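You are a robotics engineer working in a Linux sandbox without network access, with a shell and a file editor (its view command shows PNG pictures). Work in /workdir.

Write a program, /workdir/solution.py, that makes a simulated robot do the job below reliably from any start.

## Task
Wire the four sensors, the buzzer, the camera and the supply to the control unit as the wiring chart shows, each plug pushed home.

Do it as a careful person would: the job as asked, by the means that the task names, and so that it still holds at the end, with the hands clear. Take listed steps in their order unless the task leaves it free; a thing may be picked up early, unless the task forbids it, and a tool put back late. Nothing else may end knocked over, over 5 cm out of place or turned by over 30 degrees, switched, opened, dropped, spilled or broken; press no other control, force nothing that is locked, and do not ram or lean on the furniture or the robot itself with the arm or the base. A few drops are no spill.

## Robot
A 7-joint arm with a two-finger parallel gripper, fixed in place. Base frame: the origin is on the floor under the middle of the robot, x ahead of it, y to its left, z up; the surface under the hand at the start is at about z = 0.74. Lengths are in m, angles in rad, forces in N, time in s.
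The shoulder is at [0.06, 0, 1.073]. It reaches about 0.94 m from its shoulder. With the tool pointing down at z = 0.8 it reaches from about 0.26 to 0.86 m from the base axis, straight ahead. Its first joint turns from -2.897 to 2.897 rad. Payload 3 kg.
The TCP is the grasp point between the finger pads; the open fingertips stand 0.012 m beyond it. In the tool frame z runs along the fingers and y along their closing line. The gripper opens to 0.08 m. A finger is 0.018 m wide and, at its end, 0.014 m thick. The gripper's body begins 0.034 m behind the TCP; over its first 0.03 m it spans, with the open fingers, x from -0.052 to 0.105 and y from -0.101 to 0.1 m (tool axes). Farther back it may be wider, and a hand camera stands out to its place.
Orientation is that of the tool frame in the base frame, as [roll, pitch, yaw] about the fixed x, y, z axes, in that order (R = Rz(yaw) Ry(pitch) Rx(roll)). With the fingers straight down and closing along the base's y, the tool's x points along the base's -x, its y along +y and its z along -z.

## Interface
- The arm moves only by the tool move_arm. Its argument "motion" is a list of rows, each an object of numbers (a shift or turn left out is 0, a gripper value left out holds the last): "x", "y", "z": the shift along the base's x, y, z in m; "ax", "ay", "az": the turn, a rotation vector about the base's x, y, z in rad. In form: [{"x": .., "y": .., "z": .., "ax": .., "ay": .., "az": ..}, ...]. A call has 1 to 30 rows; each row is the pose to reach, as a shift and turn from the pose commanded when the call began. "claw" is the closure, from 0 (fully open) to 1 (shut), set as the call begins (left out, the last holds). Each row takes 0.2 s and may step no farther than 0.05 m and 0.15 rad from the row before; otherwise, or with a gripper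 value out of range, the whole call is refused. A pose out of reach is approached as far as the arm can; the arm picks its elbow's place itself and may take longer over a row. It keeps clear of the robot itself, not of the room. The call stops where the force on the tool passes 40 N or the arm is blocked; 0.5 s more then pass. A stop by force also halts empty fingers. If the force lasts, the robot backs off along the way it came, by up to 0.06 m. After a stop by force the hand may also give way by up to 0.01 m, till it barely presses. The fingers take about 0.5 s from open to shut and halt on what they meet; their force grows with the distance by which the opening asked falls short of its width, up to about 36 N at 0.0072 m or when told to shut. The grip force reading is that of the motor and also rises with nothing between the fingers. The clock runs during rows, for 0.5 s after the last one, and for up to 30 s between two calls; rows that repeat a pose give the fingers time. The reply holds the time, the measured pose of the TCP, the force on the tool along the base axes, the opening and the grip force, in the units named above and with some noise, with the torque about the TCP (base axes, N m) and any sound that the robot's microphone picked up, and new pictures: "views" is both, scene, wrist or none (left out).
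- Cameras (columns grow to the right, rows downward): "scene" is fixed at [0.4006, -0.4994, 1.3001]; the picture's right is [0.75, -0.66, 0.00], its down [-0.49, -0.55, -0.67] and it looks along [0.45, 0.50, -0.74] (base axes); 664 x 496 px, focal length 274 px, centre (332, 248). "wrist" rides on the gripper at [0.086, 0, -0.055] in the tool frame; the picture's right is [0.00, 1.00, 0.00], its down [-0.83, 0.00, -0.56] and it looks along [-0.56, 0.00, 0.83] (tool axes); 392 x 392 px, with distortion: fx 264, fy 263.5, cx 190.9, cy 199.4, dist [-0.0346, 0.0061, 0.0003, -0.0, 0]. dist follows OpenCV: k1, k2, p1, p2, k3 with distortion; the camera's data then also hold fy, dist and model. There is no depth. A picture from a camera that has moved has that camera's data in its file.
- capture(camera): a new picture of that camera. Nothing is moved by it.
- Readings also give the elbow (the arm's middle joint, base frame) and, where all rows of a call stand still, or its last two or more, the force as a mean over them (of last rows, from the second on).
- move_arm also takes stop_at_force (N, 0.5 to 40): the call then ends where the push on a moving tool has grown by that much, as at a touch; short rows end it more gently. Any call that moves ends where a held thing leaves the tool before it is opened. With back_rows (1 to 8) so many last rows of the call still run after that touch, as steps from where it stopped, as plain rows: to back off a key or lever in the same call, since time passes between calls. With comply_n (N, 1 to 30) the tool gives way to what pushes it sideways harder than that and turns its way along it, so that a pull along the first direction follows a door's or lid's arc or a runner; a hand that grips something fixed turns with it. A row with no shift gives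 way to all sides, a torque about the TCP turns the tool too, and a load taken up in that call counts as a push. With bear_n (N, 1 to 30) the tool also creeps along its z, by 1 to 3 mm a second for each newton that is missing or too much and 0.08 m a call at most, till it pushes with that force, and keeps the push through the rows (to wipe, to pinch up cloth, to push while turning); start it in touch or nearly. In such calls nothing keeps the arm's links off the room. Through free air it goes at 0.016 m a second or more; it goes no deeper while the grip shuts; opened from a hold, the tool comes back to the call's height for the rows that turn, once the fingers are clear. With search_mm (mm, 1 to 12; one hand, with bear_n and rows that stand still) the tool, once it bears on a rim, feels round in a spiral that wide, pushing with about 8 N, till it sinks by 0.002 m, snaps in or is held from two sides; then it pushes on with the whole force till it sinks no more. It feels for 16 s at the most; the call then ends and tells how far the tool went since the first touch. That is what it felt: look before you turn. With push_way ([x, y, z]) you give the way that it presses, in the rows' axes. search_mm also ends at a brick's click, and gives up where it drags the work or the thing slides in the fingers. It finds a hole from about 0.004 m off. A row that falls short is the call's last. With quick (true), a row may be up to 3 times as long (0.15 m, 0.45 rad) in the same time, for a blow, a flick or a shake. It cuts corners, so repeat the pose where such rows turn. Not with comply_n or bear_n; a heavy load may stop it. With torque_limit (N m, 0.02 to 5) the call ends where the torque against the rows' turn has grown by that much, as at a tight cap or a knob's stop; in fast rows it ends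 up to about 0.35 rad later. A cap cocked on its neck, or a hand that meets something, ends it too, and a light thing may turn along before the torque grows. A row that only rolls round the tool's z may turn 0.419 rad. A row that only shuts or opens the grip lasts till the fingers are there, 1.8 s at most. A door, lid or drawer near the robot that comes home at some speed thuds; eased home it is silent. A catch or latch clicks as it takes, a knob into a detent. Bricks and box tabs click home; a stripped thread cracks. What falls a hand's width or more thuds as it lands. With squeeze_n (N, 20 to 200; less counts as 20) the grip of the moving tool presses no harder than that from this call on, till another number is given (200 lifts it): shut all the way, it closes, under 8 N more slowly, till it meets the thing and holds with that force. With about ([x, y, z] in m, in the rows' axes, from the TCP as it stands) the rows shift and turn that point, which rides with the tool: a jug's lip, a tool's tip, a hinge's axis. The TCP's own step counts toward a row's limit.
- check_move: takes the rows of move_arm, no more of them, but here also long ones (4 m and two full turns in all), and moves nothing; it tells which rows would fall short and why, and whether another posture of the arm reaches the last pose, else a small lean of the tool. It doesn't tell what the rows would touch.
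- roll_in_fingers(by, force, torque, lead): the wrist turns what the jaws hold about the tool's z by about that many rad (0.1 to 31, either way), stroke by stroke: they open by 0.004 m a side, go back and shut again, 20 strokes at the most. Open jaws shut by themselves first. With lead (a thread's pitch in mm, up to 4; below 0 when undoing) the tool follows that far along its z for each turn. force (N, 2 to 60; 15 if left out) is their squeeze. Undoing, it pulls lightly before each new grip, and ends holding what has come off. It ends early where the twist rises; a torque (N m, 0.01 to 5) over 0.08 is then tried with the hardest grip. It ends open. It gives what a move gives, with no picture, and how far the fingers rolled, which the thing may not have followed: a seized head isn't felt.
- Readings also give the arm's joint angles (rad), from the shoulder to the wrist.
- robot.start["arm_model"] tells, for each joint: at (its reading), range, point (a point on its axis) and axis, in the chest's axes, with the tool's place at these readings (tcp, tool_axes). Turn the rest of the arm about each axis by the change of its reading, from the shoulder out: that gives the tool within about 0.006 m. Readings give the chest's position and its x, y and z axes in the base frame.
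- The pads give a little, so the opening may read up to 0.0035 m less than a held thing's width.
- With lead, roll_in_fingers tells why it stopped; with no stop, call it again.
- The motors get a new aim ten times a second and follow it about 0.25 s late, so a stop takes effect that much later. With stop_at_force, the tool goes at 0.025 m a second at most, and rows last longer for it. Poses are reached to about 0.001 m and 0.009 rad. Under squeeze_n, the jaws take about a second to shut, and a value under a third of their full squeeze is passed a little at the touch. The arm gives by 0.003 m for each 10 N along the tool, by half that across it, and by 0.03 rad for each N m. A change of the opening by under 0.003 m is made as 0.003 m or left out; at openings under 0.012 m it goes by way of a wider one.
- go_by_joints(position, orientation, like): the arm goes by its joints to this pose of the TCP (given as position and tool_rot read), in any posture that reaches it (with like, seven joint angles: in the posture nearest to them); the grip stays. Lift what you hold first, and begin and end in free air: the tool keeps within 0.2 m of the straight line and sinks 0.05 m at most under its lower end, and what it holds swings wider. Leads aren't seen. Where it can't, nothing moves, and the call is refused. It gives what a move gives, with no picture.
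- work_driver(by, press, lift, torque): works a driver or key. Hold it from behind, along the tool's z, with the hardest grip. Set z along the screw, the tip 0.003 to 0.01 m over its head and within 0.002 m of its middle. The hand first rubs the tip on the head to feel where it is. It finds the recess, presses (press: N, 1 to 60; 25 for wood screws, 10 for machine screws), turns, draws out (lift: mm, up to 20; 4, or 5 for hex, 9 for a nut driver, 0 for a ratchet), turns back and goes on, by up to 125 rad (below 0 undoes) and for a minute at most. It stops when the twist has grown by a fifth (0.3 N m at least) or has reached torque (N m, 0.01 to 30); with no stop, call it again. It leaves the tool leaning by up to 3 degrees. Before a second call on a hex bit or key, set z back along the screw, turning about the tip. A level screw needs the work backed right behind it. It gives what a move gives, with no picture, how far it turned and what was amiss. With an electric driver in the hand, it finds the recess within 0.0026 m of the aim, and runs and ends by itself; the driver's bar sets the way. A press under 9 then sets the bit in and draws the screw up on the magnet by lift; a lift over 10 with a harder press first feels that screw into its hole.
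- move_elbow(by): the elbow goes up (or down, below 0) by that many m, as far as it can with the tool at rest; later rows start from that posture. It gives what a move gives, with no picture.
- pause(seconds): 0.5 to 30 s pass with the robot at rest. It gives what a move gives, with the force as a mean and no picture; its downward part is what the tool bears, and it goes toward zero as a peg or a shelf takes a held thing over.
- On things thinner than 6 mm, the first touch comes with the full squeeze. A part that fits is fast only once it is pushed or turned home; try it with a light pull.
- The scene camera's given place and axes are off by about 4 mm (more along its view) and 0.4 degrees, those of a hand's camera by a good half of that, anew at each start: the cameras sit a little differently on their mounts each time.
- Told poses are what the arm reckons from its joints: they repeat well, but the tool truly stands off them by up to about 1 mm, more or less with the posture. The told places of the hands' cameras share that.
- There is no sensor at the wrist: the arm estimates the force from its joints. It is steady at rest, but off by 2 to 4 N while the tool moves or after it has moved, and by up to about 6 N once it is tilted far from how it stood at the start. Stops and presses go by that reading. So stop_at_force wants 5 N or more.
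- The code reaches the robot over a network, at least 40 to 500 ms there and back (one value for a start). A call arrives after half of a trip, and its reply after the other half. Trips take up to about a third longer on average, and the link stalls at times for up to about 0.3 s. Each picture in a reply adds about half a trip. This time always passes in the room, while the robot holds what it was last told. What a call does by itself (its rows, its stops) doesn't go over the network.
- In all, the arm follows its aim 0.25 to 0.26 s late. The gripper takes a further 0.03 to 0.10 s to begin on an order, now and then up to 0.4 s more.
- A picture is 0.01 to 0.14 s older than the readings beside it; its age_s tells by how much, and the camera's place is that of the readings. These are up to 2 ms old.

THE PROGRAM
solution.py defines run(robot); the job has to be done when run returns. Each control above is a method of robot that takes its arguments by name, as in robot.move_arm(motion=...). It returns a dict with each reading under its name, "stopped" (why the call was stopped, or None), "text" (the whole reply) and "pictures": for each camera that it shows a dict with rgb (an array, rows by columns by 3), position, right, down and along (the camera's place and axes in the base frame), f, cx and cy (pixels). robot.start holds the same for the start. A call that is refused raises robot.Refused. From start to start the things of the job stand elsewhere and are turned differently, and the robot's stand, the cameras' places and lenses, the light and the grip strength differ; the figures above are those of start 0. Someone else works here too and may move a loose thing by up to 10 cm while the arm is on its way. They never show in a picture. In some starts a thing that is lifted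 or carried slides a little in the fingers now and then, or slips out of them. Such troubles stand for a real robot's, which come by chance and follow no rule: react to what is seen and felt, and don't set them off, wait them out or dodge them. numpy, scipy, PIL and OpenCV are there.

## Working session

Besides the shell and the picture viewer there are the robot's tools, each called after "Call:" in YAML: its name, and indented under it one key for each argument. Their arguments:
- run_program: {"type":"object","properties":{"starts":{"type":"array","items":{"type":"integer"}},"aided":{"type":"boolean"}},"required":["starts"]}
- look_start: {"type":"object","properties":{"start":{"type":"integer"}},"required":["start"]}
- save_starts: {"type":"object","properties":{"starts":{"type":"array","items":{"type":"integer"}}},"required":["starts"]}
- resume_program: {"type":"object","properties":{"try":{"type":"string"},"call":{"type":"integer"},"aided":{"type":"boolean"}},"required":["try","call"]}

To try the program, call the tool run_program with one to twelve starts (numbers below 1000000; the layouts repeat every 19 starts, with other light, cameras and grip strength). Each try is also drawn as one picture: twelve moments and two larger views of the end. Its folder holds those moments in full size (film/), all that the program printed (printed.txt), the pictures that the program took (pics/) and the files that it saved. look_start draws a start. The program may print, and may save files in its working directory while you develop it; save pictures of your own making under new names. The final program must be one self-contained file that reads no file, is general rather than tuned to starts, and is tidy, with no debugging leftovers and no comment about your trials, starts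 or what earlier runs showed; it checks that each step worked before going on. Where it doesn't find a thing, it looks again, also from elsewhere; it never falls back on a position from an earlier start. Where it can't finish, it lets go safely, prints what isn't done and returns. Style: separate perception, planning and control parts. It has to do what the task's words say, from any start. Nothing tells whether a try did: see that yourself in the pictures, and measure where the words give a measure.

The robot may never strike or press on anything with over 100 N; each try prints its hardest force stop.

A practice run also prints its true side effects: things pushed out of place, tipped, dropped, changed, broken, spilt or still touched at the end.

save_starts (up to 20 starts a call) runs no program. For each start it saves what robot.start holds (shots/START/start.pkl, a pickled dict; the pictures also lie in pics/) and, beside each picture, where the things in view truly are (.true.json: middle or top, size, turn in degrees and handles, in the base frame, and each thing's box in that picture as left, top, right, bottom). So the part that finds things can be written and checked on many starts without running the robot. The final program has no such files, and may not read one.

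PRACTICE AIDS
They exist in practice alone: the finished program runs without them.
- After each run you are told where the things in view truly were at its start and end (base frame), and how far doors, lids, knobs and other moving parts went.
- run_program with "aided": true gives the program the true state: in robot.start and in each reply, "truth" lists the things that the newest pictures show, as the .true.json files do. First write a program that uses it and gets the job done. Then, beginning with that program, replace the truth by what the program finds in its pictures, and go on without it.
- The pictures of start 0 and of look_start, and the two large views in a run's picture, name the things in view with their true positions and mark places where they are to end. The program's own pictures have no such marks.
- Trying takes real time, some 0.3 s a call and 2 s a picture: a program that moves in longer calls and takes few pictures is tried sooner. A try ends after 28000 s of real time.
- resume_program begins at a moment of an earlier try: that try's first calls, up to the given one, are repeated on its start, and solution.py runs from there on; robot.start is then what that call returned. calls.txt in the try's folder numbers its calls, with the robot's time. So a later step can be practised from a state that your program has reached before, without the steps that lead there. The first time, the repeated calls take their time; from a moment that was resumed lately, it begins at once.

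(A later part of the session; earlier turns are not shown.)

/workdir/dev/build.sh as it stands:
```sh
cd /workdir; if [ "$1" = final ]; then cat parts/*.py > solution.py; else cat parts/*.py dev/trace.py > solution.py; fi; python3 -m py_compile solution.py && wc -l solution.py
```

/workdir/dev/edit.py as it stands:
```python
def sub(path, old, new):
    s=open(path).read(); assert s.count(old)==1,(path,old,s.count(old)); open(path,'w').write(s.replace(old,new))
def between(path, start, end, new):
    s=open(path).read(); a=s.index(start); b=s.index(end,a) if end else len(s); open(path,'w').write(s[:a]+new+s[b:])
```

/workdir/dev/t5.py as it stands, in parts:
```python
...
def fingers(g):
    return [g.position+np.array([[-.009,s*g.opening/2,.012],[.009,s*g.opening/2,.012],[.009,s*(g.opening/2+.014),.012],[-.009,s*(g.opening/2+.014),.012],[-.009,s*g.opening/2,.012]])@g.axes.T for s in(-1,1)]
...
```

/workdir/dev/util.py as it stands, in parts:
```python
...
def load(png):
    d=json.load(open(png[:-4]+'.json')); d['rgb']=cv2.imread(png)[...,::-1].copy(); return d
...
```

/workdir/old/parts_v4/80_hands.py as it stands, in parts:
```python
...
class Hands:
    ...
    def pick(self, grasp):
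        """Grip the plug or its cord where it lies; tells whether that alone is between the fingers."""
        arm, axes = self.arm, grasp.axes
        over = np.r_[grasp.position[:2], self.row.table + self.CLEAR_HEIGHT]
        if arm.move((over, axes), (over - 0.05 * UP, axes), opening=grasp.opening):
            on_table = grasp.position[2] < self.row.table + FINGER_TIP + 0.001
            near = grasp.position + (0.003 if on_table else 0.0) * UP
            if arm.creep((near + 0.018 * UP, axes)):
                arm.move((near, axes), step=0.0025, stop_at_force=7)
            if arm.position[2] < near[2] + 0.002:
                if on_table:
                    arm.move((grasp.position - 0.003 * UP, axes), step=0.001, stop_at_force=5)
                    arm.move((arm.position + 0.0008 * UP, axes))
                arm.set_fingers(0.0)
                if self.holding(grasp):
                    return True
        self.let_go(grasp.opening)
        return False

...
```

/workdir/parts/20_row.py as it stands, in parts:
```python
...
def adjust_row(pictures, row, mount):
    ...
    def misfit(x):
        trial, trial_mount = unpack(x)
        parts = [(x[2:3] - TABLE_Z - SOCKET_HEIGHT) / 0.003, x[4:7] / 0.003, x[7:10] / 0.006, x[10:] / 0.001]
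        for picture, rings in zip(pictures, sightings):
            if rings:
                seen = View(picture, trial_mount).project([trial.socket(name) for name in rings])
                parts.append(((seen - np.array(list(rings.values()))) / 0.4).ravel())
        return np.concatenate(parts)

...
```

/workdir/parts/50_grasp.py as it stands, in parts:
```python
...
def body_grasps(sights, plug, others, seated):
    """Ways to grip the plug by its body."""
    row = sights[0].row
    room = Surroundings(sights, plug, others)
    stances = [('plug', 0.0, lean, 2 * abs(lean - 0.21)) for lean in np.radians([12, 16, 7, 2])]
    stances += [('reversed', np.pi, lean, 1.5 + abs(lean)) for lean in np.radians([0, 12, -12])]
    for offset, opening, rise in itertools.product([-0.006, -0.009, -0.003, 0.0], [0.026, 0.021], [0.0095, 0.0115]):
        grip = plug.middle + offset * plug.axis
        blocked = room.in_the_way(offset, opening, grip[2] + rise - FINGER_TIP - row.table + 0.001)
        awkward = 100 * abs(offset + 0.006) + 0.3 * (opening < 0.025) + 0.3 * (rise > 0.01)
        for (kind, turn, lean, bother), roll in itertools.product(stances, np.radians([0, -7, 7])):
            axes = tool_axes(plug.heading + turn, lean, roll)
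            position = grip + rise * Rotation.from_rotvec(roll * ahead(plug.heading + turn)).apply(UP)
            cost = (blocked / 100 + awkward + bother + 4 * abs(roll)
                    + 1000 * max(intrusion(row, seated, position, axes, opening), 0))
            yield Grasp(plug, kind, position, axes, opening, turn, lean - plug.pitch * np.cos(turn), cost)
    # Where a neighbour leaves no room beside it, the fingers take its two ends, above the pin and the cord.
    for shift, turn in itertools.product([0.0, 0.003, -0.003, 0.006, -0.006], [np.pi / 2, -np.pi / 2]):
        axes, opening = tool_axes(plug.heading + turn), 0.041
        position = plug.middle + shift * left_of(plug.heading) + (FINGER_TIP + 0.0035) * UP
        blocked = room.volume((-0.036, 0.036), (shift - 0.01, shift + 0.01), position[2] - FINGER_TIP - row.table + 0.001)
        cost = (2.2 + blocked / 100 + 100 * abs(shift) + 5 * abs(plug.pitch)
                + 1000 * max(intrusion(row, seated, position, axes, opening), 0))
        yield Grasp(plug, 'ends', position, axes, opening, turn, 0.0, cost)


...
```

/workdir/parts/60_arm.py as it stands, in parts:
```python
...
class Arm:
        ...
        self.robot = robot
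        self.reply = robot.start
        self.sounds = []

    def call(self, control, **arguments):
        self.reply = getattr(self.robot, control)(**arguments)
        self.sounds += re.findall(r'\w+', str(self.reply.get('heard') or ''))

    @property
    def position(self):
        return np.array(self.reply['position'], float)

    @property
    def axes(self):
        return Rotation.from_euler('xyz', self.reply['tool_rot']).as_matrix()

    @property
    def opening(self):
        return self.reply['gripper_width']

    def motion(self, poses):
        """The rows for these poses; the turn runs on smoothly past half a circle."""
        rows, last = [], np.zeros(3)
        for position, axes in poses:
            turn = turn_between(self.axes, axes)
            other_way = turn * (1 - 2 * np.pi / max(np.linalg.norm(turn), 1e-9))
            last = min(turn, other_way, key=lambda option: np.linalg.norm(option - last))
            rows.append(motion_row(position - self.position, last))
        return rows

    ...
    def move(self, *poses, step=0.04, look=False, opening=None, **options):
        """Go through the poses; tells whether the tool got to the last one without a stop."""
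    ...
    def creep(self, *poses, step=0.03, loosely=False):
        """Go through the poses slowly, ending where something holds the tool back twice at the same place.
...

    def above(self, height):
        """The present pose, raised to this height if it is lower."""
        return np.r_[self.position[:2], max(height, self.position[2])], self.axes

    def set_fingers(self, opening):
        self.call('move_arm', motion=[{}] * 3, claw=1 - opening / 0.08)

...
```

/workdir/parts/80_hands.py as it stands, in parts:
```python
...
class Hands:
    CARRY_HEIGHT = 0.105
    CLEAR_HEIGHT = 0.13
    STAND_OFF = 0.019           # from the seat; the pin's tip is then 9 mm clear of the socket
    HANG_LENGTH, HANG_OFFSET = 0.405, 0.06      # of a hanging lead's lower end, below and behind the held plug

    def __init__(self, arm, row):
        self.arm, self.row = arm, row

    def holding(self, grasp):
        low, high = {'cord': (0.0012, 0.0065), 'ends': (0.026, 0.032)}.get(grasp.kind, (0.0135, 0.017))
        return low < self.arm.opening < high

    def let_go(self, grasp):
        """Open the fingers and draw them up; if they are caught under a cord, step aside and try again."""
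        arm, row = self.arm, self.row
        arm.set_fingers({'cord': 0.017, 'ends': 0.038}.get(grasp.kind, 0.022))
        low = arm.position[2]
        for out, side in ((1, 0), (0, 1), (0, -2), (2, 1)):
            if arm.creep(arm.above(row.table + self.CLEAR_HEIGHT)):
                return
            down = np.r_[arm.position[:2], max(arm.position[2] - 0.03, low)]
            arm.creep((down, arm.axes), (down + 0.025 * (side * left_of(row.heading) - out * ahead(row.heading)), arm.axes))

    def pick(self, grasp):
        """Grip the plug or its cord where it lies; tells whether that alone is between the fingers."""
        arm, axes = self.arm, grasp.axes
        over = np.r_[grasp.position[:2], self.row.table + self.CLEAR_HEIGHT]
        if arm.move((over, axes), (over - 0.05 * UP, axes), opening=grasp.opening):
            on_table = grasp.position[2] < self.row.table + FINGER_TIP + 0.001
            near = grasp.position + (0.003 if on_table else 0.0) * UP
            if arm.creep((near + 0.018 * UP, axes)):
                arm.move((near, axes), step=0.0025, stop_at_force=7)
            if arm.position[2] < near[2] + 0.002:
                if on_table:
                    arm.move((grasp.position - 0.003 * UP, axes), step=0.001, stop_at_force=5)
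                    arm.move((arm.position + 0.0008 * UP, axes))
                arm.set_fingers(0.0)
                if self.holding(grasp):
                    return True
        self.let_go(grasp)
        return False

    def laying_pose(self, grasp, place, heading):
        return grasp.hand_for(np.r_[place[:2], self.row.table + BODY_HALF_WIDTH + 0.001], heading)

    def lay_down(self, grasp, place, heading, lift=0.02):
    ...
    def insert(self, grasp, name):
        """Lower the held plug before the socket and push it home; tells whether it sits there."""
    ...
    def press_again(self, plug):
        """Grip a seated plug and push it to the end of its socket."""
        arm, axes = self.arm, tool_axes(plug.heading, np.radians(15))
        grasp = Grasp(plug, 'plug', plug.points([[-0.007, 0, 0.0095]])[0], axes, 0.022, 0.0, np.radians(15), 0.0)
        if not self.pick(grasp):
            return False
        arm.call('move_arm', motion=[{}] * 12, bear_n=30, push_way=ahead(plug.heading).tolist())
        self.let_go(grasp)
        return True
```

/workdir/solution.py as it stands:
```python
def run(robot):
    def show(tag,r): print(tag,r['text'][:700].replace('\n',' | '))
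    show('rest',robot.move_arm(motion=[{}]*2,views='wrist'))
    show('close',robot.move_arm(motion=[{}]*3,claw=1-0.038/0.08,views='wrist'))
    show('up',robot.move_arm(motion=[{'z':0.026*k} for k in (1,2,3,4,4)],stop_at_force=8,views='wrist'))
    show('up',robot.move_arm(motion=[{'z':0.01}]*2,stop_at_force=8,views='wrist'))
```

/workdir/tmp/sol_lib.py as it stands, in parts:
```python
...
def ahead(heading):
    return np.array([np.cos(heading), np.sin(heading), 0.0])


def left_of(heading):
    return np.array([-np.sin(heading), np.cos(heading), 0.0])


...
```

```bash
cd /workdir; cat dev/trace.py dev/resume.py dev/steps.sh dev/st.sh dev/edit.py; ls runs | tail -30
```

```text
# ---- development only: logging ----
import pickle as _pk, time as _tm
_LOG=open('log.txt','w'); _EV=[]; _ST={'call':0,'truth':None,'row':None,'pic':0}
np.set_printoptions(precision=1,suppress=True,linewidth=200)
def _log(*a): print(*a,file=_LOG,flush=True)
def _rs(p):
    r=_ST['row']; return '(%.0f,%.0f,%.1f)'%(1000*r.out(p),1000*r.side(p),1000*(p[2]-r.table)) if r else str(p)
def _tp():
    return [Plug(t['name'].split()[0],np.array(t['centre']),np.radians(t['yaw']+90),np.radians(90-t['tilt'])) for t in (_ST['truth'] or []) if 'plug' in t['name']]
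def _ps(p):
    s='%s%s h%.0f p%.0f s%.2f'%(p.colour,_rs(p.middle),np.degrees(wrap(p.heading-_ST['row'].heading)),np.degrees(p.pitch),p.score)
    T=[(np.linalg.norm(t.middle-p.middle),k,t) for k,t in enumerate(_tp()) if t.colour==p.colour]
    if T:
        d,k,t=min(T,key=lambda x:x[0]); e=(p.middle-t.middle)*1000
        s+=' [T%d e%.1f,%.1f,%.1f dh%.0f tp%.0f]'%(k,e@ahead(t.heading),e@left_of(t.heading),e[2],np.degrees(wrap(p.heading-t.heading)),np.degrees(t.pitch)) if d<0.015 else ' [T?]'
    return s
class _Robot:
    def __init__(s,r): s.r=r; s.start=r.start; s.Refused=r.Refused; _ST['truth']=r.start.get('truth')
    def __getattr__(s,n):
        f=getattr(s.r,n)
        def g(**k):
            r=f(**k); _ST['call']+=1
            if n=='check_move':
                if r.get('would fall short'): _log('   unreachable',_ST.get('j'),r['text'][:160].replace('\n',' '))
                return r
            if r.get('pictures') and r.get('truth'): _ST['truth']=r['truth']
            if n=='move_arm':
                _ST['t']=r['t']; _ST['j']=np.round(r['joint angles'],1).tolist()
                quiet='views' in k and not r.get('stopped') and not r.get('heard')
                if not quiet: _log('  #%d t%.0f'%(_ST['call'],r['t']),len(k['motion']),{a:(round(b,2) if isinstance(b,float) else b) for a,b in k.items() if a not in('motion','push_way','views','about')},_rs(np.array(r['position'])),'w%.1f'%(1000*r['gripper_width']),'F',r['wrist_force'],r.get('heard') or '',r.get('the tool went since the first touch') or '',(r.get('stopped') or '')[:70])
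            return r
        return g
def _dump(x):
    if isinstance(x,Plug): return dict(plug=(x.colour,x.middle,x.heading,x.pitch,x.score))
    return x
_sights=Eyes.sights
def _sights2(s,choices,seated):
    _ST['row']=s.row
    S=_sights(s,choices,seated)
    _EV.append(dict(call=_ST['call'],kind=_sys._getframe(1).f_code.co_name,pics=[x.view.picture for x in S],seated=[_dump(p) for p in seated],truth=_ST['truth'],row=(s.row.middle,s.row.heading,s.row.sides,s.mount),notes=[]))
    _log(' ev',len(_EV)-1,_EV[-1]['kind'],'#%d'%_ST['call'],len(S),_ST.get('j'))
    return S
import sys as _sys
Eyes.sights=_sights2
def _after(cls,name,f):
    old=getattr(cls,name)
    def g(s,*a,**k):
        r=old(s,*a,**k); f(s,r,*a,**k); return r
    setattr(cls,name,g)
def _before(cls,name,f):
    old=getattr(cls,name)
    def g(s,*a,**k):
        f(s,*a,**k); return old(s,*a,**k)
    setattr(cls,name,g)
def _short(p): return '%s(%.0f,%.0f h%.0f s%.2f)'%(p.colour[:3],1000*_ST['row'].out(p.middle),1000*_ST['row'].side(p.middle),np.degrees(wrap(p.heading-_ST['row'].heading)),p.score)
def _survey(s,r):
    _log('    leads:',' | '.join('%s %s d%.2f'%(_short(l.plugs[0]),_short(l.plugs[1])[3:],l.doubt) for l in r.leads),'stacked',[(r.leads.index(a),r.leads.index(b)) for a,b,_ in r.covers],'out',s.found_out)
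    _EV[-1]['leads']=[([_dump(p) for p in l.plugs],l.cords,l.doubt) for l in r.leads]; _EV[-1]['names']=list(s.seated)
    _pk.dump(_EV[_ST.get('saved',0):],open('ev%03d.pkl'%len(_EV),'wb')) if False else None
_after(Wiring,'survey',_survey)
def _step(s,step,layout):
    _ST['n']=_ST.get('n',0)+1
    _log('STEP',_ST['n'],'ev',len(_EV)-1,'#%d'%_ST['call'],'/'.join(step.sockets).replace(' ','') or 'aside',_ps(step.plug),'doubt %.2f'%step.lead.doubt)
_before(Wiring,'carry_out',_step)
_after(Wiring,'carry_out',lambda s,r,*a:_log('RESULT',_ST['n'],'ok' if r else 'FAIL',len(s.seated)))
def _grasp(s,g):
    _log(' grasp',g.kind,'cost %.2f off %.1f rise %.1f open %.0f lean %.0f roll %.0f'%(g.cost,1000*(g.position-g.plug.middle)@g.plug.axis,1000*(g.position-g.plug.middle)[2],1000*g.opening,np.degrees(g.lean),np.degrees(np.arcsin(g.axes[2,1]))),_ps(g.plug))
    _EV[-1]['notes'].append(('close',dict(plug=_dump(g.plug),position=g.position,axes=g.axes,kind=g.kind)))
_before(Hands,'pick',_grasp)
_before(Hands,'lay_down',lambda s,g,place,h,*a,**k:_log(' lay',_rs(place),'h%.0f'%np.degrees(wrap(h-s.row.heading))))
_after(Hands,'lift_clear',lambda s,r,g,top,axes,shake:_log(' lifted',r,_rs(top),'shake' if shake else ''))
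def _seat(s,step,socket,partner=None):
    if partner:
        _log(' laid',socket,_rs(partner.middle)); _EV[-1]['notes'].append(('curve',np.array([partner.middle,partner.tail,s.row.socket(socket)])))
_before(Wiring,'note_seated',_seat)
_before(Arm,'go_home',lambda s:_log('HOME'))
_run=run
def run(robot):
    t0=_tm.time()
    try: _run(_Robot(robot))
    except Exception:
        import traceback; _log(traceback.format_exc()); print('CRASH',traceback.format_exc()[-300:])
    finally:
        _pk.dump(_EV,open('events.pkl','wb')); _log('sim',_ST.get('t'),'real time',round(_tm.time()-t0),'cpu',round(_tm.process_time()))
"""resume.py run ev [steps] : build solution.py so that it goes on from that survey of an earlier try; prints the call to resume at"""
import sys; sys.path.insert(0,'/workdir/dev')
from ev import *
import base64,re,os
run,k=sys.argv[1],int(sys.argv[2]); n=int(sys.argv[3]) if len(sys.argv)>3 else 48
E=events(run); e=E[k]; prev=[x for x in E[:k+1] if 'leads' in x][-1]
st=pickle.load(open('/workdir/shots/0/start.pkl','rb'))
os.system('sh dev/build.sh')
blob=base64.b64encode(pickle.dumps(dict(row=e['row'],seated=dict(zip(prev['names'],prev['seated'])),leads=prev['leads']))).decode()
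open('solution.py','a').write('''
import base64
_B=_pk.loads(base64.b64decode(%r))
def _find(s): s.row=Row(*_B['row'][:3]); s.mount=_B['row'][3]; return True
Eyes.find_row=_find
Wiring.MOST_STEPS=%d
def _init(s,r,*a):
    s.seated.update({n:Plug(*d['plug']) for n,d in _B['seated'].items()})
    s.earlier=[Lead(tuple(Plug(*p['plug']) for p in P),C,d) for P,C,d in _B['leads'] if d<0.3]
    s.arm.robot.start=dict(s.arm.robot.start,position=%r,tool_rot=%r,**{'joint angles':%r})
_after(Wiring,'__init__',_init)
_work0=Wiring.work
def _work(s):
    r=_work0(s)
    if s.open_sockets(): s.survey()
    return r
Wiring.work=_work
'''%(blob,n,list(st['position']),list(st['tool_rot']),list(st['joint angles'])))
print('resume at call',e['call'])
# one line per step
awk '/^STEP/{s=$0; sub(/ \[T.*\]/,"",s); g=""; x=""} /^ grasp/{g=g" <"$2" "$4">"} /^ lay/{g=g" lay"$2} /stopped in row|pop|thud/{ if($0 !~ /snap/) x=x"!"} /pop/{x=x"POP"} /thud/{x=x"THUD"} /^HOME/{x=x"HOME"} /^RESULT/{print s,g,x,$3}' runs/$1/log.txt | sed 's/STEP //; s/ p-\?[0-9]* s/ s/; s/doubt 0.0[0-9]//' ; tail -n1 runs/$1/log.txt
awk "/^STEP $2 /,/^RESULT $2 /" runs/$1/log.txt | grep -v "^ ev" | uniq -c | sed 's/^ *[0-9]* //; s/stop_at_force/F/; s/the force on the tool changed by as much as was/force/' | cut -c1-${3:-150}
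def sub(path, old, new):
    s=open(path).read(); assert s.count(old)==1,(path,old,s.count(old)); open(path,'w').write(s.replace(old,new))
def between(path, start, end, new):
    s=open(path).read(); a=s.index(start); b=s.index(end,a) if end else len(s); open(path,'w').write(s[:a]+new+s[b:])
015_start12
015_start18
015_start35
015_start41
015_start42
015_start47
015_start49
015_start6
016_start12
016_start18
016_start30
016_start31
016_start35
016_start42
016_start47
016_start49
016_start50
016_start54
017_start12
017_start14
017_start18
017_start22
017_start25
017_start35
017_start42
017_start47
017_start49
017_start50
018_start50
019_start50
```

```bash
cd /workdir; sed -n 1,60p runs/018_start50/log.txt | cut -c1-220; ls runs/018_start50; cat runs/019_start50/printed.txt | cut -c1-250 | head -40; cat tmp/x1.py
```

```text
 ev 0 overhead #8 4 [0.1, 0.2, 0.3, 1.9, -0.2, 1.4, -0.2]
    leads: bla(218,-244 h-70 s0.68) (233,-246 h-72 s0.62) d0.10 | bla(121,264 h70 s0.67) (148,273 h95 s0.59) d0.00 stacked [] out 0
STEP 1 ev 0 #8 sensorA/unitA black(148,273,8.0) h95 p0 s0.59 [T0 e-0.4,0.3,-2.0 dh178 tp0] doubt 0.00
 ev 1 around #12 2 [0.7, 0.7, 0.8, 1.8, -0.7, 1.0, -0.6]
 ev 2 around #14 1 [0.9, 0.9, 0.8, 1.4, -0.8, 1.1, -1.0]
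 grasp ends cost 3.03 off 0.0 rise 15.5 open 41 lean 0 roll 0 black(148,274,8.0) h97 p0 s0.73 [T0 e-1.0,1.1,-2.0 dh-180 tp0]
  #17 t1299 13 {'claw': 0.49} (154,273,80.3) w41.0 F [-0.3, -0.4, 1.1]   
  #18 t1302 3 {'stop_at_force': 8} (153,273,41.8) w41.0 F [-0.2, -1.3, 1.1]   
  #19 t1304 9 {'stop_at_force': 7} (154,273,25.7) w41.0 F [1.0, 0.2, 4.7]   
  #20 t1305 3 {'claw': 0.53} (153,273,25.7) w38.2 F [1.2, -1.7, 4.9]   
  #21 t1306 5 {'stop_at_force': 8} (154,274,29.8) w38.4 F [-0.8, -5.7, 11.4]   stopped in row 1: the force on the tool passed its limit at 184 N (the
  #22 t1311 5 {'stop_at_force': 8} (152,272,126.8) w37.9 F [-0.3, 0.2, 0.3]   
RESULT 1 FAIL 10
  #24 t1317 22 {'claw': 0.0} (179,270,244.1) w79.8 F [-0.6, -0.5, -1.7]   
 ev 3 overhead #31 4 [0.1, 0.2, 0.4, 1.9, -0.2, 1.4, -0.2]
    leads: bla(218,-243 h-70 s0.65) (233,-245 h-72 s0.61) d0.12 | bla(120,265 h70 s0.59) (142,260 h107 s0.50) d0.01 stacked [] out 0
STEP 2 ev 3 #31 sensorA/unitA black(120,265,8.0) h70 p0 s0.59 [T1 e0.5,0.2,-3.0 dh177 tp-4] doubt 0.01
 ev 4 around #35 2 [0.8, 0.7, 0.7, 1.7, -0.6, 1.1, -0.3]
 ev 5 around #37 1 [0.9, 0.9, 0.7, 1.5, -0.8, 1.1, -1.0]
 grasp ends cost 3.73 off 0.0 rise 15.5 open 41 lean 0 roll 0 black(120,266,8.0) h71 p0 s0.68 [T1 e-0.4,0.7,-3.0 dh178 tp-4]
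  #40 t1343 10 {'claw': 0.49} (114,264,80.2) w40.7 F [0.5, -2.1, 1.0]   
  #41 t1345 3 {'stop_at_force': 8} (114,263,41.6) w40.7 F [-0.9, -0.6, 1.8]   
  #42 t1348 9 {'stop_at_force': 7} (113,264,25.2) w40.9 F [0.1, -0.3, 5.2]   
  #43 t1349 3 {'claw': 1.0} (113,264,26.4) w28.8 F [-0.1, 0.3, 7.6]   
 lay (100,325,8.0) h71
  #44 t1352 3 {'stop_at_force': 8} (114,264,66.3) w28.8 F [-1.0, -1.3, -0.4]   
  #45 t1355 4 {'stop_at_force': 8} (94,323,69.4) w28.8 F [0.0, -1.4, 0.0]   
  #46 t1359 13 {'stop_at_force': 6} (94,323,26.4) w28.8 F [1.0, -2.3, 3.1]   
  #47 t1361 3 {'claw': 0.53} (94,323,26.4) w37.9 F [1.5, -1.3, -1.1]   
  #48 t1366 5 {'stop_at_force': 8} (94,323,127.8) w37.9 F [0.5, 0.0, -0.4]   
RESULT 2 ok 10
  #50 t1371 22 {'claw': 0.0} (178,274,264.5) w79.7 F [-0.4, -3.0, -0.5]   
 ev 6 overhead #57 4 [0.2, 0.2, 0.3, 1.9, -0.2, 1.4, -0.2]
    leads: bla(218,-243 h-70 s0.66) (232,-246 h-72 s0.62) d0.10 | bla(101,326 h69 s0.64) (158,312 h104 s0.63) d0.00 stacked [] out 0
STEP 3 ev 6 #57 sensorA/unitA black(101,326,8.0) h69 p0 s0.64 [T1 e0.3,0.1,-2.0 dh179 tp-2] doubt 0.00
 ev 7 around #61 2 [1.0, 0.9, 0.6, 1.4, -0.6, 1.2, -0.3]
 grasp plug cost 0.28 off -6.0 rise 9.5 open 26 lean 7 roll -0 black(100,327,8.0) h70 p0 s0.81 [T1 e-0.6,0.5,-2.0 dh180 tp-2]
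  #67 t1392 6 {'claw': 0.68} (102,321,79.6) w26.3 F [0.8, -0.4, -0.2]   
  #68 t1395 3 {'stop_at_force': 8} (102,321,35.5) w26.3 F [0.0, -1.4, 0.4]   
  #69 t1398 9 {'stop_at_force': 7} (102,321,17.8) w26.3 F [-0.2, 0.2, 1.5]   
  #70 t1400 3 {'claw': 1.0} (102,321,17.7) w15.3 F [-0.2, 0.0, 1.7]   
  #71 t1402 3 {'stop_at_force': 8} (102,321,47.2) w15.3 F [0.0, -1.4, 0.0]   
  #72 t1409 7 {'stop_at_force': 8} (152,239,164.9) w15.3 F [0.0, -0.1, -0.9]   
  #73 t1424 13 {'stop_at_force': 8} (152,239,514.9) w15.3 F [0.7, -2.9, -1.7]   
  #74 t1427 9 {} (151,239,494.4) w15.3 F [-0.8, -0.6, -0.2]   
  #75 t1430 9 {} (153,239,494.3) w15.3 F [-0.4, -1.1, 1.4]   
 lifted True (152,239,514.5) shake
  #76 t1436 22 {'stop_at_force': 8} (166,340,494.3) w15.3 F [0.1, -2.1, 0.9]   
  #77 t1437 1 {'stop_at_force': 8} (166,340,494.2) w15.3 F [0.3, -2.2, 0.8]   
  #78 t1441 4 {'stop_at_force': 8} (167,340,415.1) w15.3 F [-1.0, -1.2, 0.0]   
  #79 t1448 7 {'stop_at_force': 8} (270,219,367.5) w15.3 F [0.0, -0.5, -0.2]   
  #80 t1452 3 {'stop_at_force': 8} (267,183,323.5) w15.3 F [0.3, -1.1, 0.3]   
  #81 t1454 3 {'stop_at_force': 8} (255,152,285.2) w15.3 F [-2.3, -0.3, 0.2]   
  #82 t1457 3 {'stop_at_force': 8} (235,126,253.1) w15.3 F [-1.3, -1.8, 0.5]   
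  #83 t1460 3 {'stop_at_force': 8} (204,110,225.7) w15.3 F [-1.5, -1.2, -0.2]   
  #84 t1463 4 {'stop_at_force': 8} (170,105,199.6) w15.3 F [-1.2, -1.2, -0.7]   
  #85 t1465 4 {'stop_at_force': 8} (141,108,175.0) w15.3 F [-0.1, -0.6, 0.2]   
  #86 t1468 4 {'stop_at_force': 8} (115,111,148.2) w15.3 F [-0.6, -0.9, 1.1]   
  #87 t1470 3 {'stop_at_force': 8} (91,114,116.8) w15.3 F [-1.2, -0.9, 2.7]   
  #88 t1473 4 {'stop_at_force': 8} (41,114,85.3) w15.3 F [0.6, 0.3, 2.6]   
calls.txt
events.pkl
film
film.png
log.txt
pics
printed.txt
solution.py
rest t: 1305.1 | position: [0.1721, 0.6157, 0.7638] | tool_rot: [3.14, 0.003, 0.9] | wrist_force: [0.8, 0.1, 4.4] | mean force: [0.87, 0.24, 4.47] | wrist_torque: [0.04, -0.13, 0.2] | gripper_width: 0.041 | grip_force: 0.1 | joint angles: [0.586, 1.0
close t: 1306.5 | position: [0.1725, 0.6158, 0.7638] | tool_rot: [3.136, 0.002, 0.9] | wrist_force: [0.8, -1.2, 4.7] | mean force: [0.7, -1.19, 4.72] | wrist_torque: [-0.04, -0.13, 0.09] | gripper_width: 0.0382 | grip_force: 0.6 | joint angles: [0.58
up t: 1311.7 | position: [0.172, 0.6149, 0.8651] | tool_rot: [3.14, 0.003, 0.901] | wrist_force: [-0.6, -0.5, -0.8] | wrist_torque: [-0.18, -0.11, -0.16] | gripper_width: 0.0379 | grip_force: 0.1 | joint angles: [0.483, 0.86, 1.028, 1.866, -0.902, 0.
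up t: 1313.3 | position: [0.1723, 0.6159, 0.8755] | tool_rot: [3.14, 0.003, 0.901] | wrist_force: [0.2, -0.9, 0.7] | wrist_torque: [0.01, -0.17, -0.06] | gripper_width: 0.0379 | grip_force: 0.0 | joint angles: [0.475, 0.846, 1.044, 1.862, -0.887, 0.9
def run(robot):
    def show(tag,r): print(tag,r['text'][:700].replace('\n',' | '))
    show('rest',robot.move_arm(motion=[{}]*2,views='wrist'))
    show('close',robot.move_arm(motion=[{}]*3,claw=1-0.038/0.08,views='wrist'))
    show('up',robot.move_arm(motion=[{'z':0.026*k} for k in (1,2,3,4,4)],stop_at_force=8,views='wrist'))
    show('up',robot.move_arm(motion=[{'z':0.01}]*2,stop_at_force=8,views='wrist'))
```

```bash
cd /workdir; python3 - <<'E'
import json,glob,numpy as np
for s in range(0,38):
    f=sorted(glob.glob(f'shots/{s}/pics/*scene*.true.json'))[0]
    d=json.load(open(f))
    T=d if isinstance(d,list) else d.get('things',d)
    z=[t['centre'][2] if 'centre' in t else None for t in T if 'plug' in t['name']]
    print(s,np.round(np.median(z),4),end=' | ')
E
cat dev/ev.py | head -40; ls dev
```

```text
0 0.748 | 1 0.748 | 2 0.748 | 3 0.748 | 4 0.748 | 5 0.748 | 6 0.748 | 7 0.748 | 8 0.748 | 9 0.748 | 10 0.748 | 11 0.748 | 12 0.748 | 13 0.748 | 14 0.748 | 15 0.748 | 16 0.748 | 17 0.748 | 18 0.748 | 19 0.748 | 20 0.748 | 21 0.748 | 22 0.748 | 23 0.748 | 24 0.748 | 25 0.748 | 26 0.748 | 27 0.748 | 28 0.748 | 29 0.748 | 30 0.748 | 31 0.748 | 32 0.748 | 33 0.748 | 34 0.748 | 35 0.748 | 36 0.748 | 37 0.748 | import sys; sys.path.insert(0,'/workdir/dev')
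from util import *; from draw import draw
S=lib()
def events(run): return pickle.load(open(f'/workdir/runs/{run}/events.pkl','rb'))
def plug(d): return S.Plug(*d['plug'])
def rowof(e): return S.Row(*e['row'][:3])
def sights(e,seated=True):
    row=rowof(e); return [S.Sight(S.View(p,e['row'][3]),row,[plug(d) for d in e['seated']] if seated else []) for p in e['pics']]
def truth(e): return [S.Plug(t['name'].split()[0],np.array(t['centre']),np.radians(t['yaw']+90),np.radians(90-t['tilt'])) for t in (e['truth'] or []) if 'plug' in t['name']]
if __name__=='__main__':
    # usage: ev.py scale cols run:ev[,ev] ...
    sc,cols=float(sys.argv[1]),int(sys.argv[2]); ims=[]
    for a in sys.argv[3:]:
        run,ks=a.split(':'); E=events(run)
        for k in ks.split(','):
            k,_,sub=k.partition('.'); e=E[int(k)]; row=rowof(e)
            V=[S.View(p,e['row'][3]) for p in e['pics']]
            if e['kind']=='overhead': V.sort(key=lambda v:-row.side(v.place))
            P=[plug(v['plug']) for t,v in e['notes'] if t=='close']
            ims+=[draw(S,v,P,sc,label=f'{run[-7:]} {k}.{i}') for i,v in enumerate(V) if not sub or str(i) in sub]
    sheet(ims,cols)
base.py
build.sh
cam.py
draw.py
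edit.py
ev.py
mkclose.py
resume.py
sheet.py
st.sh
steps.sh
sv.py
t1.py
t10.py
t11.py
t12.py
t13.py
t14.py
t15.py
t16.py
t17.py
t18.py
t2.py
t3.py
t4.py
t5.py
t6.py
t7.py
t8.py
t9.py
trace.py
util.py
x1.py
x2.py
x3.py
x4.py
x5.py
xbase.py
```

```bash
cd /workdir; grep -h "passed its limit" runs/01[4-8]*/log.txt | cut -c1-200; for r in runs/017_*; do echo $r $(grep -c "^STEP" $r/log.txt) $(grep -c FAIL $r/log.txt) $(grep "^ grasp" $r/log.txt | awk '{print $2}' | sort | uniq -c | tr '\n' ' '); done
```

```text
  #469 t936 3 {'claw': 1.0} (73,-317,19.1) w15.1 F [0.0, 1.3, 0.0]   stopped in row 2: the force on the tool passed its limit at 40 N (the 
  #21 t1306 5 {'stop_at_force': 8} (154,274,29.8) w38.4 F [-0.8, -5.7, 11.4]   stopped in row 1: the force on the tool passed its limit at 184 N (the
runs/017_start12 34 12 17 cord 17 plug
runs/017_start14 21 0 21 plug
runs/017_start18 22 0 22 plug
runs/017_start22 18 0 18 plug
runs/017_start25 19 0 19 plug
runs/017_start35 22 0 2 cord 20 plug
runs/017_start42 19 0 19 plug
runs/017_start47 23 1 2 cord 21 plug
runs/017_start49 21 0 21 plug
runs/017_start50 48 30 14 cord 25 plug 8 reversed
```

```bash
cd /workdir; cp -r parts old/parts_v5; python3 - <<'E'
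import sys; sys.path.insert(0,'dev')
from edit import *
sub('parts/20_row.py','(x[2:3] - TABLE_Z - SOCKET_HEIGHT) / 0.003','(x[2:3] - TABLE_Z - SOCKET_HEIGHT) / 0.0005')
sub('parts/50_grasp.py','(FINGER_TIP + 0.0035) * UP','(FINGER_TIP + 0.0047) * UP')
H='parts/80_hands.py'
between(H,'    def let_go(self, grasp):','    def laying_pose','''    def let_go(self, opening):
        """Open the fingers and draw them up; if they are caught under a cord, step aside and try again."""
        arm, row = self.arm, self.row
        if arm.opening < opening - 0.002:
            arm.set_fingers(opening)
        low = arm.position[2]
        for out, side in ((1, 0), (0, 1), (0, -2), (2, 1)):
            if arm.creep(arm.above(row.table + self.CLEAR_HEIGHT)):
                return
            down = np.r_[arm.position[:2], max(arm.position[2] - 0.03, low)]
            aside = 0.025 * (side * left_of(row.heading) - out * ahead(row.heading))
            arm.creep((down, arm.axes), (down + aside, arm.axes))

    def pick(self, grasp):
        """Grip the plug or its cord where it lies; tells whether that alone is between the fingers."""
        arm, axes = self.arm, grasp.axes
        over = np.r_[grasp.position[:2], self.row.table + self.CLEAR_HEIGHT]
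        if arm.move((over, axes), (over - 0.05 * UP, axes), opening=grasp.opening):
            on_table = grasp.position[2] < self.row.table + FINGER_TIP + 0.001
            near = grasp.position + (0.003 if on_table else 0.0) * UP
            if arm.creep((near + 0.018 * UP, axes)):
                arm.move((near, axes), step=0.0025, stop_at_force=7)
            if arm.position[2] < near[2] + 0.002:
                if on_table:
                    arm.move((grasp.position - 0.002 * UP, axes), step=0.001, stop_at_force=5)
                if on_table or arm.pressing:
                    arm.move((arm.position + 0.0008 * UP, axes))
                arm.set_fingers(0.0)
                if self.holding(grasp):
                    return True
        self.let_go(grasp.opening)
        return False

''')
s=open(H).read()
s=s.replace("""            return False
        self.let_go(grasp)
        return True

    def give_up""","""            return False
        self.let_go(self.NARROW)
        return True

    def give_up""").replace('self.let_go(grasp)','self.let_go(grasp.opening)')
s=s.replace("    HANG_LENGTH, HANG","    NARROW = 0.022              # an opening that fits between two seated plugs\n    HANG_LENGTH, HANG")
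s=s.replace("axes, 0.022, 0.0, np.radians(15), 0.0)","axes, self.NARROW, 0.0, np.radians(15), 0.0)")
open(H,'w').write(s)
sub('parts/60_arm.py','''    def motion(self, poses):''','''    @property
    def pressing(self):
        return self.reply['wrist_force'][2] > 3.0

    def motion(self, poses):''')
E
grep -n "let_go" parts/*.py; sh dev/steps.sh 017_start12 | sed 's/ #[0-9]*//; s/,8.0)/)/g; s/  */ /g' | head -16; grep -h -A7 "grasp cord" runs/017_start35/log.txt runs/017_start47/log.txt | cut -c1-150 | head -40
```

```text
parts/80_hands.py:21:    def let_go(self, opening):
parts/80_hands.py:51:        self.let_go(grasp.opening)
parts/80_hands.py:67:        self.let_go(grasp.opening)
parts/80_hands.py:79:        self.let_go(grasp.opening)
parts/80_hands.py:141:        self.let_go(self.NARROW)
parts/80_hands.py:149:            self.let_go(grasp.opening)
parts/80_hands.py:158:        self.let_go(grasp.opening)
1 ev 0 aside blue(128,-303) h10 s0.84 <plug 0.08> lay(220,-323) ok
2 ev 3 aside black(148,-235) h-17 s0.74 <plug 0.00> lay(220,-215) ok
3 ev 5 aside black(140,-186) h-18 s0.71 <plug 0.00> lay(240,-266) ok
4 ev 7 unit12V/supply red(65,-137) h10 s0.72 <plug 0.04> ok
5 ev 10 aside black(189,-242) h-69 s0.75 <cord 5.86> lay(230,-122) !! ok
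6 ev 14 aside black(127,-128) h-36 s0.51 doubt 0.87 <plug 0.58> lay(220,-48) ok
7 ev 17 supply red(314,-98) h41 s0.00 <cord 5.20> lay(240,-178) !! FAIL
8 ev 21 supply red(320,-99) h47 s0.00 <cord 6.70> lay(240,-179) !! FAIL
9 ev 25 supply red(324,-101) h82 s0.00 <cord 5.82> lay(240,-171) !! FAIL
10 ev 29 supply red(329,-113) h88 s0.00 <cord 7.58> lay(240,-173) !!! FAIL
11 ev 33 supply red(329,-113) h88 s0.00 <cord 9.78> lay(240,-173) !! FAIL
12 ev 37 supply red(329,-132) h88 s0.00 <cord 5.49> lay(240,-172) !! FAIL
13 ev 41 supply red(313,-166) h50 s0.00 <cord 5.00> lay(240,-176) !! FAIL
14 ev 45 supply red(310,-171) h41 s0.00 <cord 6.70> lay(240,-171) !! FAIL
15 ev 49 supply red(309,-174) h36 s0.00 <cord 8.20> lay(240,-174) !! FAIL
16 ev 53 supply red(312,-171) h47 s0.00 <cord 9.50> lay(240,-171) !! FAIL
 grasp cord cost 4.00 off -49.7 rise 4.0 open 17 lean 0 roll 0 black(142,168,8.0) h0 p0 s0.60 [T3 e0.1,1.9,0.9 dh1 tp0]
  #101 t202 16 {'claw': 0.79} (191,168,80.1) w16.8 F [0.9, 0.2, -1.1]   
  #102 t205 3 {'stop_at_force': 8} (191,167,32.9) w16.8 F [1.2, -0.6, -0.9]   
  #103 t208 9 {'stop_at_force': 7} (191,167,14.9) w16.8 F [1.1, 1.3, 1.1]   
  #104 t210 7 {'stop_at_force': 5} (191,167,11.1) w16.8 F [0.2, 1.0, 1.1]   stopped in row 7: the force on the tool changed by as much as was aske
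  #105 t211 2 {} (191,167,12.4) w16.8 F [0.3, 0.8, 0.1]   
  #106 t212 3 {'claw': 1.0} (191,167,12.4) w2.4 F [0.3, 0.7, 0.2]   
 lay (120,138,8.0) h0
--
 grasp cord cost 3.80 off -38.9 rise 4.0 open 17 lean 0 roll 0 black(181,295,8.0) h73 p0 s0.82 [T2 e1.7,1.5,-0.1 dh1 tp3]
  #194 t421 9 {'claw': 0.79} (193,258,79.8) w16.8 F [1.5, -0.8, 0.9]   
  #195 t424 3 {'stop_at_force': 8} (193,259,32.8) w16.8 F [0.8, -0.4, 2.2]   
  #196 t426 9 {'stop_at_force': 7} (193,259,15.3) w16.8 F [0.2, -1.4, 1.9]   
  #197 t429 8 {'stop_at_force': 5} (193,259,11.2) w16.4 F [2.0, -0.3, 5.0]   
  #198 t430 2 {} (193,259,11.2) w16.4 F [2.0, -0.3, 5.1]   
  #199 t432 3 {'claw': 1.0} (193,259,11.2) w2.8 F [1.1, -0.7, 3.4]   
 lay (150,305,8.0) h73
--
 grasp cord cost 10.15 off -48.3 rise 4.0 open 17 lean 0 roll 0 black(205,-171,8.0) h8 p0 s0.64 [T6 e-0.8,0.5,0.1 dh2 tp0]
  #127 t256 13 {'claw': 0.79} (253,-178,79.9) w16.8 F [1.1, 1.5, 1.1]   
  #128 t259 3 {'stop_at_force': 8} (252,-177,33.4) w16.8 F [2.4, -1.2, 2.2]   
  #129 t261 9 {'stop_at_force': 7} (253,-177,16.3) w16.8 F [0.1, -1.1, 2.7]   
  #130 t263 9 {'stop_at_force': 5} (252,-177,16.3) w16.8 F [1.7, -1.0, 0.9]   stopped in row 4: the force on the tool changed by as much as was aske
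  #131 t264 2 {} (253,-177,16.6) w16.8 F [1.8, -0.8, -0.6]   
  #132 t265 3 {'claw': 1.0} (253,-177,16.8) w3.0 F [1.7, -0.5, -0.9]   
 lay (220,-201,8.0) h8
--
 grasp cord cost 3.80 off -36.6 rise 4.0 open 17 lean 0 roll 0 black(94,5,8.0) h-13 p0 s0.57 [T5 e-0.5,1.0,0.1 dh-54 tp0]
  #254 t558 17 {'claw': 0.79} (130,12,80.1) w17.2 F [1.8, 1.2, 1.0]   
  #255 t561 3 {'stop_at_force': 8} (130,11,32.5) w17.2 F [1.3, 0.3, -0.4]   
  #256 t564 9 {'stop_at_force': 7} (129,12,15.4) w17.2 F [1.7, -0.5, 0.9]   
  #257 t566 8 {'stop_at_force': 5} (130,12,11.8) w17.2 F [1.0, -0.7, 1.1]   stopped in row 7: the force on the tool changed by as much as was aske
  #258 t567 2 {} (130,12,12.7) w17.2 F [3.3, -0.2, 0.8]   
  #259 t569 3 {'claw': 1.0} (130,12,12.5) w2.6 F [2.5, 0.8, 0.6]   
 lay (130,-5,8.0) h-13
```

```bash
cd /workdir; python3 - <<'E'
import sys; sys.path.insert(0,'dev')
from edit import *
H='parts/80_hands.py'
sub(H,"""                    arm.move((arm.position + 0.0008 * UP, axes))
""","""                    arm.ease_off()
""")
sub('parts/60_arm.py','''    def above(self, height):''','''    def ease_off(self):
        """Rise by a hair, and on until the fingertips no longer press on anything."""
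        for _ in range(4):
            self.move((self.position + 0.0008 * UP, self.axes))
            if not self.pressing:
                break

    def above(self, height):''')
E
python3 dev/resume.py 017_start12 17 3
```

```text
1711 solution.py
resume at call 211
```

Call:
resume_program:
  try: "017_start12"
  call: 211
  aided: true

```text
start 12: the program ran to its end; ended at 705 s after 126 calls; force stops 0; side effects: none; picture: runs/020_start12/film.png
truly, at the start (base frame, m): black lead middle [0.144, 0.553, 0.744]; black plug middle [0.138, 0.673, 0.748], turned -10.0 degrees; black plug middle [0.187, 0.663, 0.748], turned -12.0 degrees; black lead middle [0.187, 0.483, 0.744]; black plug middle [0.221, 0.598, 0.748], turned -30.0 degrees; black plug middle [0.263, 0.573, 0.748], turned -31.0 degrees; black lead middle [0.387, 0.384, 0.744]; black plug middle [0.422, 0.5, 0.748], turned -29.0 degrees; black plug middle [0.463, 0.472, 0.748], turned -30.0 degrees; black lead middle [0.419, 0.224, 0.745]; black plug middle [0.506, 0.3, 0.748], turned -65.0 degrees; black plug middle [0.535, 0.26, 0.748], turned -62.0 degrees; blue lead middle [0.549, 0.116, 0.743]; blue plug middle [0.596, 0.225, 0.748], turned -36.0 degrees; blue plug middle [0.637, 0.195, 0.748], turned -36.0 degrees; yellow lead middle [0.297, 0.448, 0.743]
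truly, at the end (base frame, m): black lead middle [0.144, 0.553, 0.744]; black plug middle [0.138, 0.673, 0.748], turned -10.0 degrees; black plug middle [0.187, 0.663, 0.748], turned -12.0 degrees; black lead middle [0.186, 0.484, 0.744]; black plug middle [0.222, 0.598, 0.748], turned -30.0 degrees; black plug middle [0.263, 0.573, 0.748], turned -31.0 degrees; black lead middle [0.267, 0.373, 0.743]; black plug middle [0.393, 0.446, 0.748], turned -60.0 degrees; black plug middle [0.364, 0.337, 0.748], turned -81.0 degrees; black lead middle [0.293, 0.302, 0.745]; black plug middle [0.406, 0.303, 0.749], turned -82.0 degrees; black plug middle [0.404, 0.32, 0.748], turned -77.0 degrees; blue lead middle [0.579, 0.058, 0.743]; blue plug middle [0.547, 0.158, 0.748], turned -11.0 degrees; blue plug middle [0.632, 0.186, 0.748], turned -17.0 degrees; yellow lead middle [0.474, 0.376, 0.75]
Not done: no plug in sensor A, no plug in unit A, no plug in sensor B, no plug in unit B, no plug in sensor C, no plug in unit C, no plug in sensor D, no plug in unit D, no plug in unit BUZZ, no plug in buzzer, no plug in unit CAM.
```

```bash
cd /workdir; sh dev/steps.sh 020_start12 | sed 's/ #[0-9]*//; s/,8.0)/)/g; s/  */ /g'; sh dev/st.sh 020_start12 1; O=1 python3 dev/sv.py 0.62 3 020_start12:0,4,7
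```

```text
1 ev 1 supply red(313,-99) h40 s0.00 <cord 5.40> ok
2 ev 5 supply red(189,61,13.0) h29 s0.50 <plug 0.37> ! ok
3 ev 7 unitCAM/camera yellow(75,121) h7 s0.67 <plug 0.29> ok
sim 698.7 real time 523 cpu 25
STEP 1 ev 1 #19 supply red(313,-99,8.0) h40 p0 s0.00 doubt 0.00
 grasp cord cost 5.40 off -29.9 rise 10.0 open 17 lean 0 roll 0 red(313,-99,8.0) h40 p0 s0.00
  #27 t457 16 {'claw': 0.79} (300,-160,79.4) w16.8 F [-0.6, -0.1, 0.5]   
  #28 t460 3 {'F': 8} (300,-162,36.4) w16.8 F [2.1, -0.4, -0.2]   
  #29 t462 9 {'F': 7} (300,-161,18.6) w16.8 F [0.4, 0.8, 1.3]   
  #30 t463 3 {'claw': 1.0} (300,-161,18.6) w2.9 F [0.4, 0.8, 1.4]   
  #31 t468 5 {'F': 8} (225,-114,73.9) w2.9 F [-0.4, -1.0, -1.2]   
  #32 t475 7 {'F': 8} (146,-153,198.0) w2.9 F [-0.6, 1.6, -0.3]   
  #33 t480 12 {'F': 8} (114,-260,179.0) w2.9 F [0.8, -0.8, 0.0]   
  #34 t487 6 {'F': 8} (114,-246,34.3) w2.9 F [0.3, -0.7, 2.6]   
  #35 t488 3 {'claw': 0.79} (114,-247,34.6) w17.1 F [0.4, -0.7, 3.0]   
  #36 t493 5 {'F': 8} (115,-246,129.3) w17.1 F [-0.4, 1.1, -0.4]   
RESULT 1 ok 1
```

View /workdir/tmp/a.png

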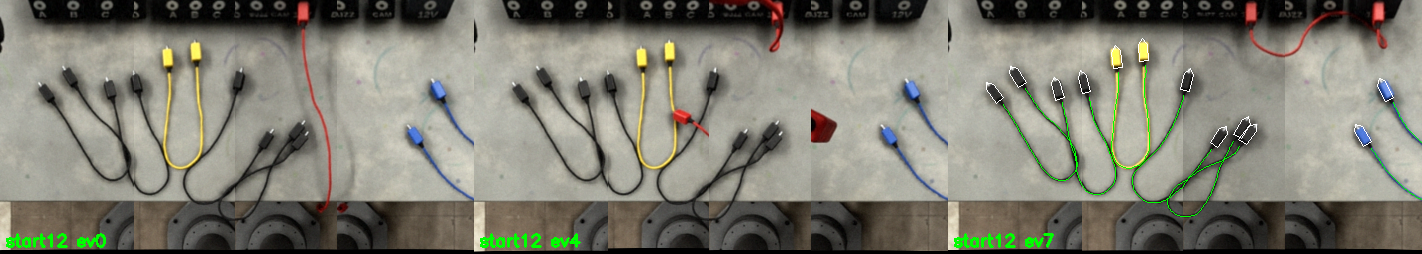

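```bash
cd /workdir; sh dev/st.sh 020_start12 2
```

```text
STEP 2 ev 5 #54 supply red(189,61,13.0) h29 p-12 s0.50 doubt 0.03
 grasp plug cost 0.37 off -5.9 rise 10.4 open 26 lean 30 roll -0 red(189,61,15.0) h28 p-18 s0.67
  #61 t530 7 {'claw': 0.68} (192,60,80.4) w26.4 F [0.4, 0.7, 0.8]   
  #62 t532 3 {'F': 8} (192,60,43.2) w26.4 F [-2.1, 0.9, 1.0]   
  #63 t534 9 {'F': 7} (192,60,25.8) w26.4 F [-0.3, 0.4, 0.4]   
  #64 t536 3 {'claw': 1.0} (192,60,26.0) w15.1 F [0.0, 0.3, 0.8]   
  #65 t537 2 {'F': 8} (191,60,45.8) w15.1 F [1.2, 0.0, -1.0]   
  #66 t544 7 {'F': 8} (90,-39,105.2) w15.1 F [-0.4, -0.2, 0.3]   
  #67 t557 12 {'F': 8} (40,-336,84.7) w15.1 F [0.0, 1.5, 2.2]   
  #68 t559 3 {'F': 8} (40,-336,43.2) w15.1 F [0.2, 0.3, -0.2]   
  #69 t560 2 {} (40,-336,43.3) w15.1 F [0.7, 0.3, -1.2]   
  #70 t569 2 {'search_mm': 5, 'bear_n': 30} (22,-337,43.9) w15.1 F [-0.2, -0.3, 0.4]  [0.0034, 0.003, 0.0017] stopped in row 2: it sank and bears agai
  #71 t572 10 {'bear_n': 30} (22,-337,42.0) w15.1 F [-25.1, -17.9, 10.0]   
  #72 t574 10 {'bear_n': 30} (16,-337,45.8) w15.1 F [-25.9, -19.3, 7.4] snap  
  #73 t576 3 {'claw': 0.73} (16,-337,45.9) w22.0 F [0.2, -0.7, -0.2]   
  #74 t581 4 {'F': 8} (7,-337,129.5) w22.0 F [0.6, 1.3, 0.5]   
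  #75 t583 3 {'F': 8} (7,-336,100.0) w22.0 F [0.3, -0.7, 1.6]   
  #76 t584 2 {'F': 8} (32,-337,99.4) w22.0 F [0.6, 0.1, 0.4]   
  #77 t586 3 {'F': 8} (32,-337,129.3) w22.0 F [-0.1, 0.5, -1.1]   
RESULT 2 ok 2
```

```bash
cd /workdir; sh dev/build.sh
```

```text
1711 solution.py
```

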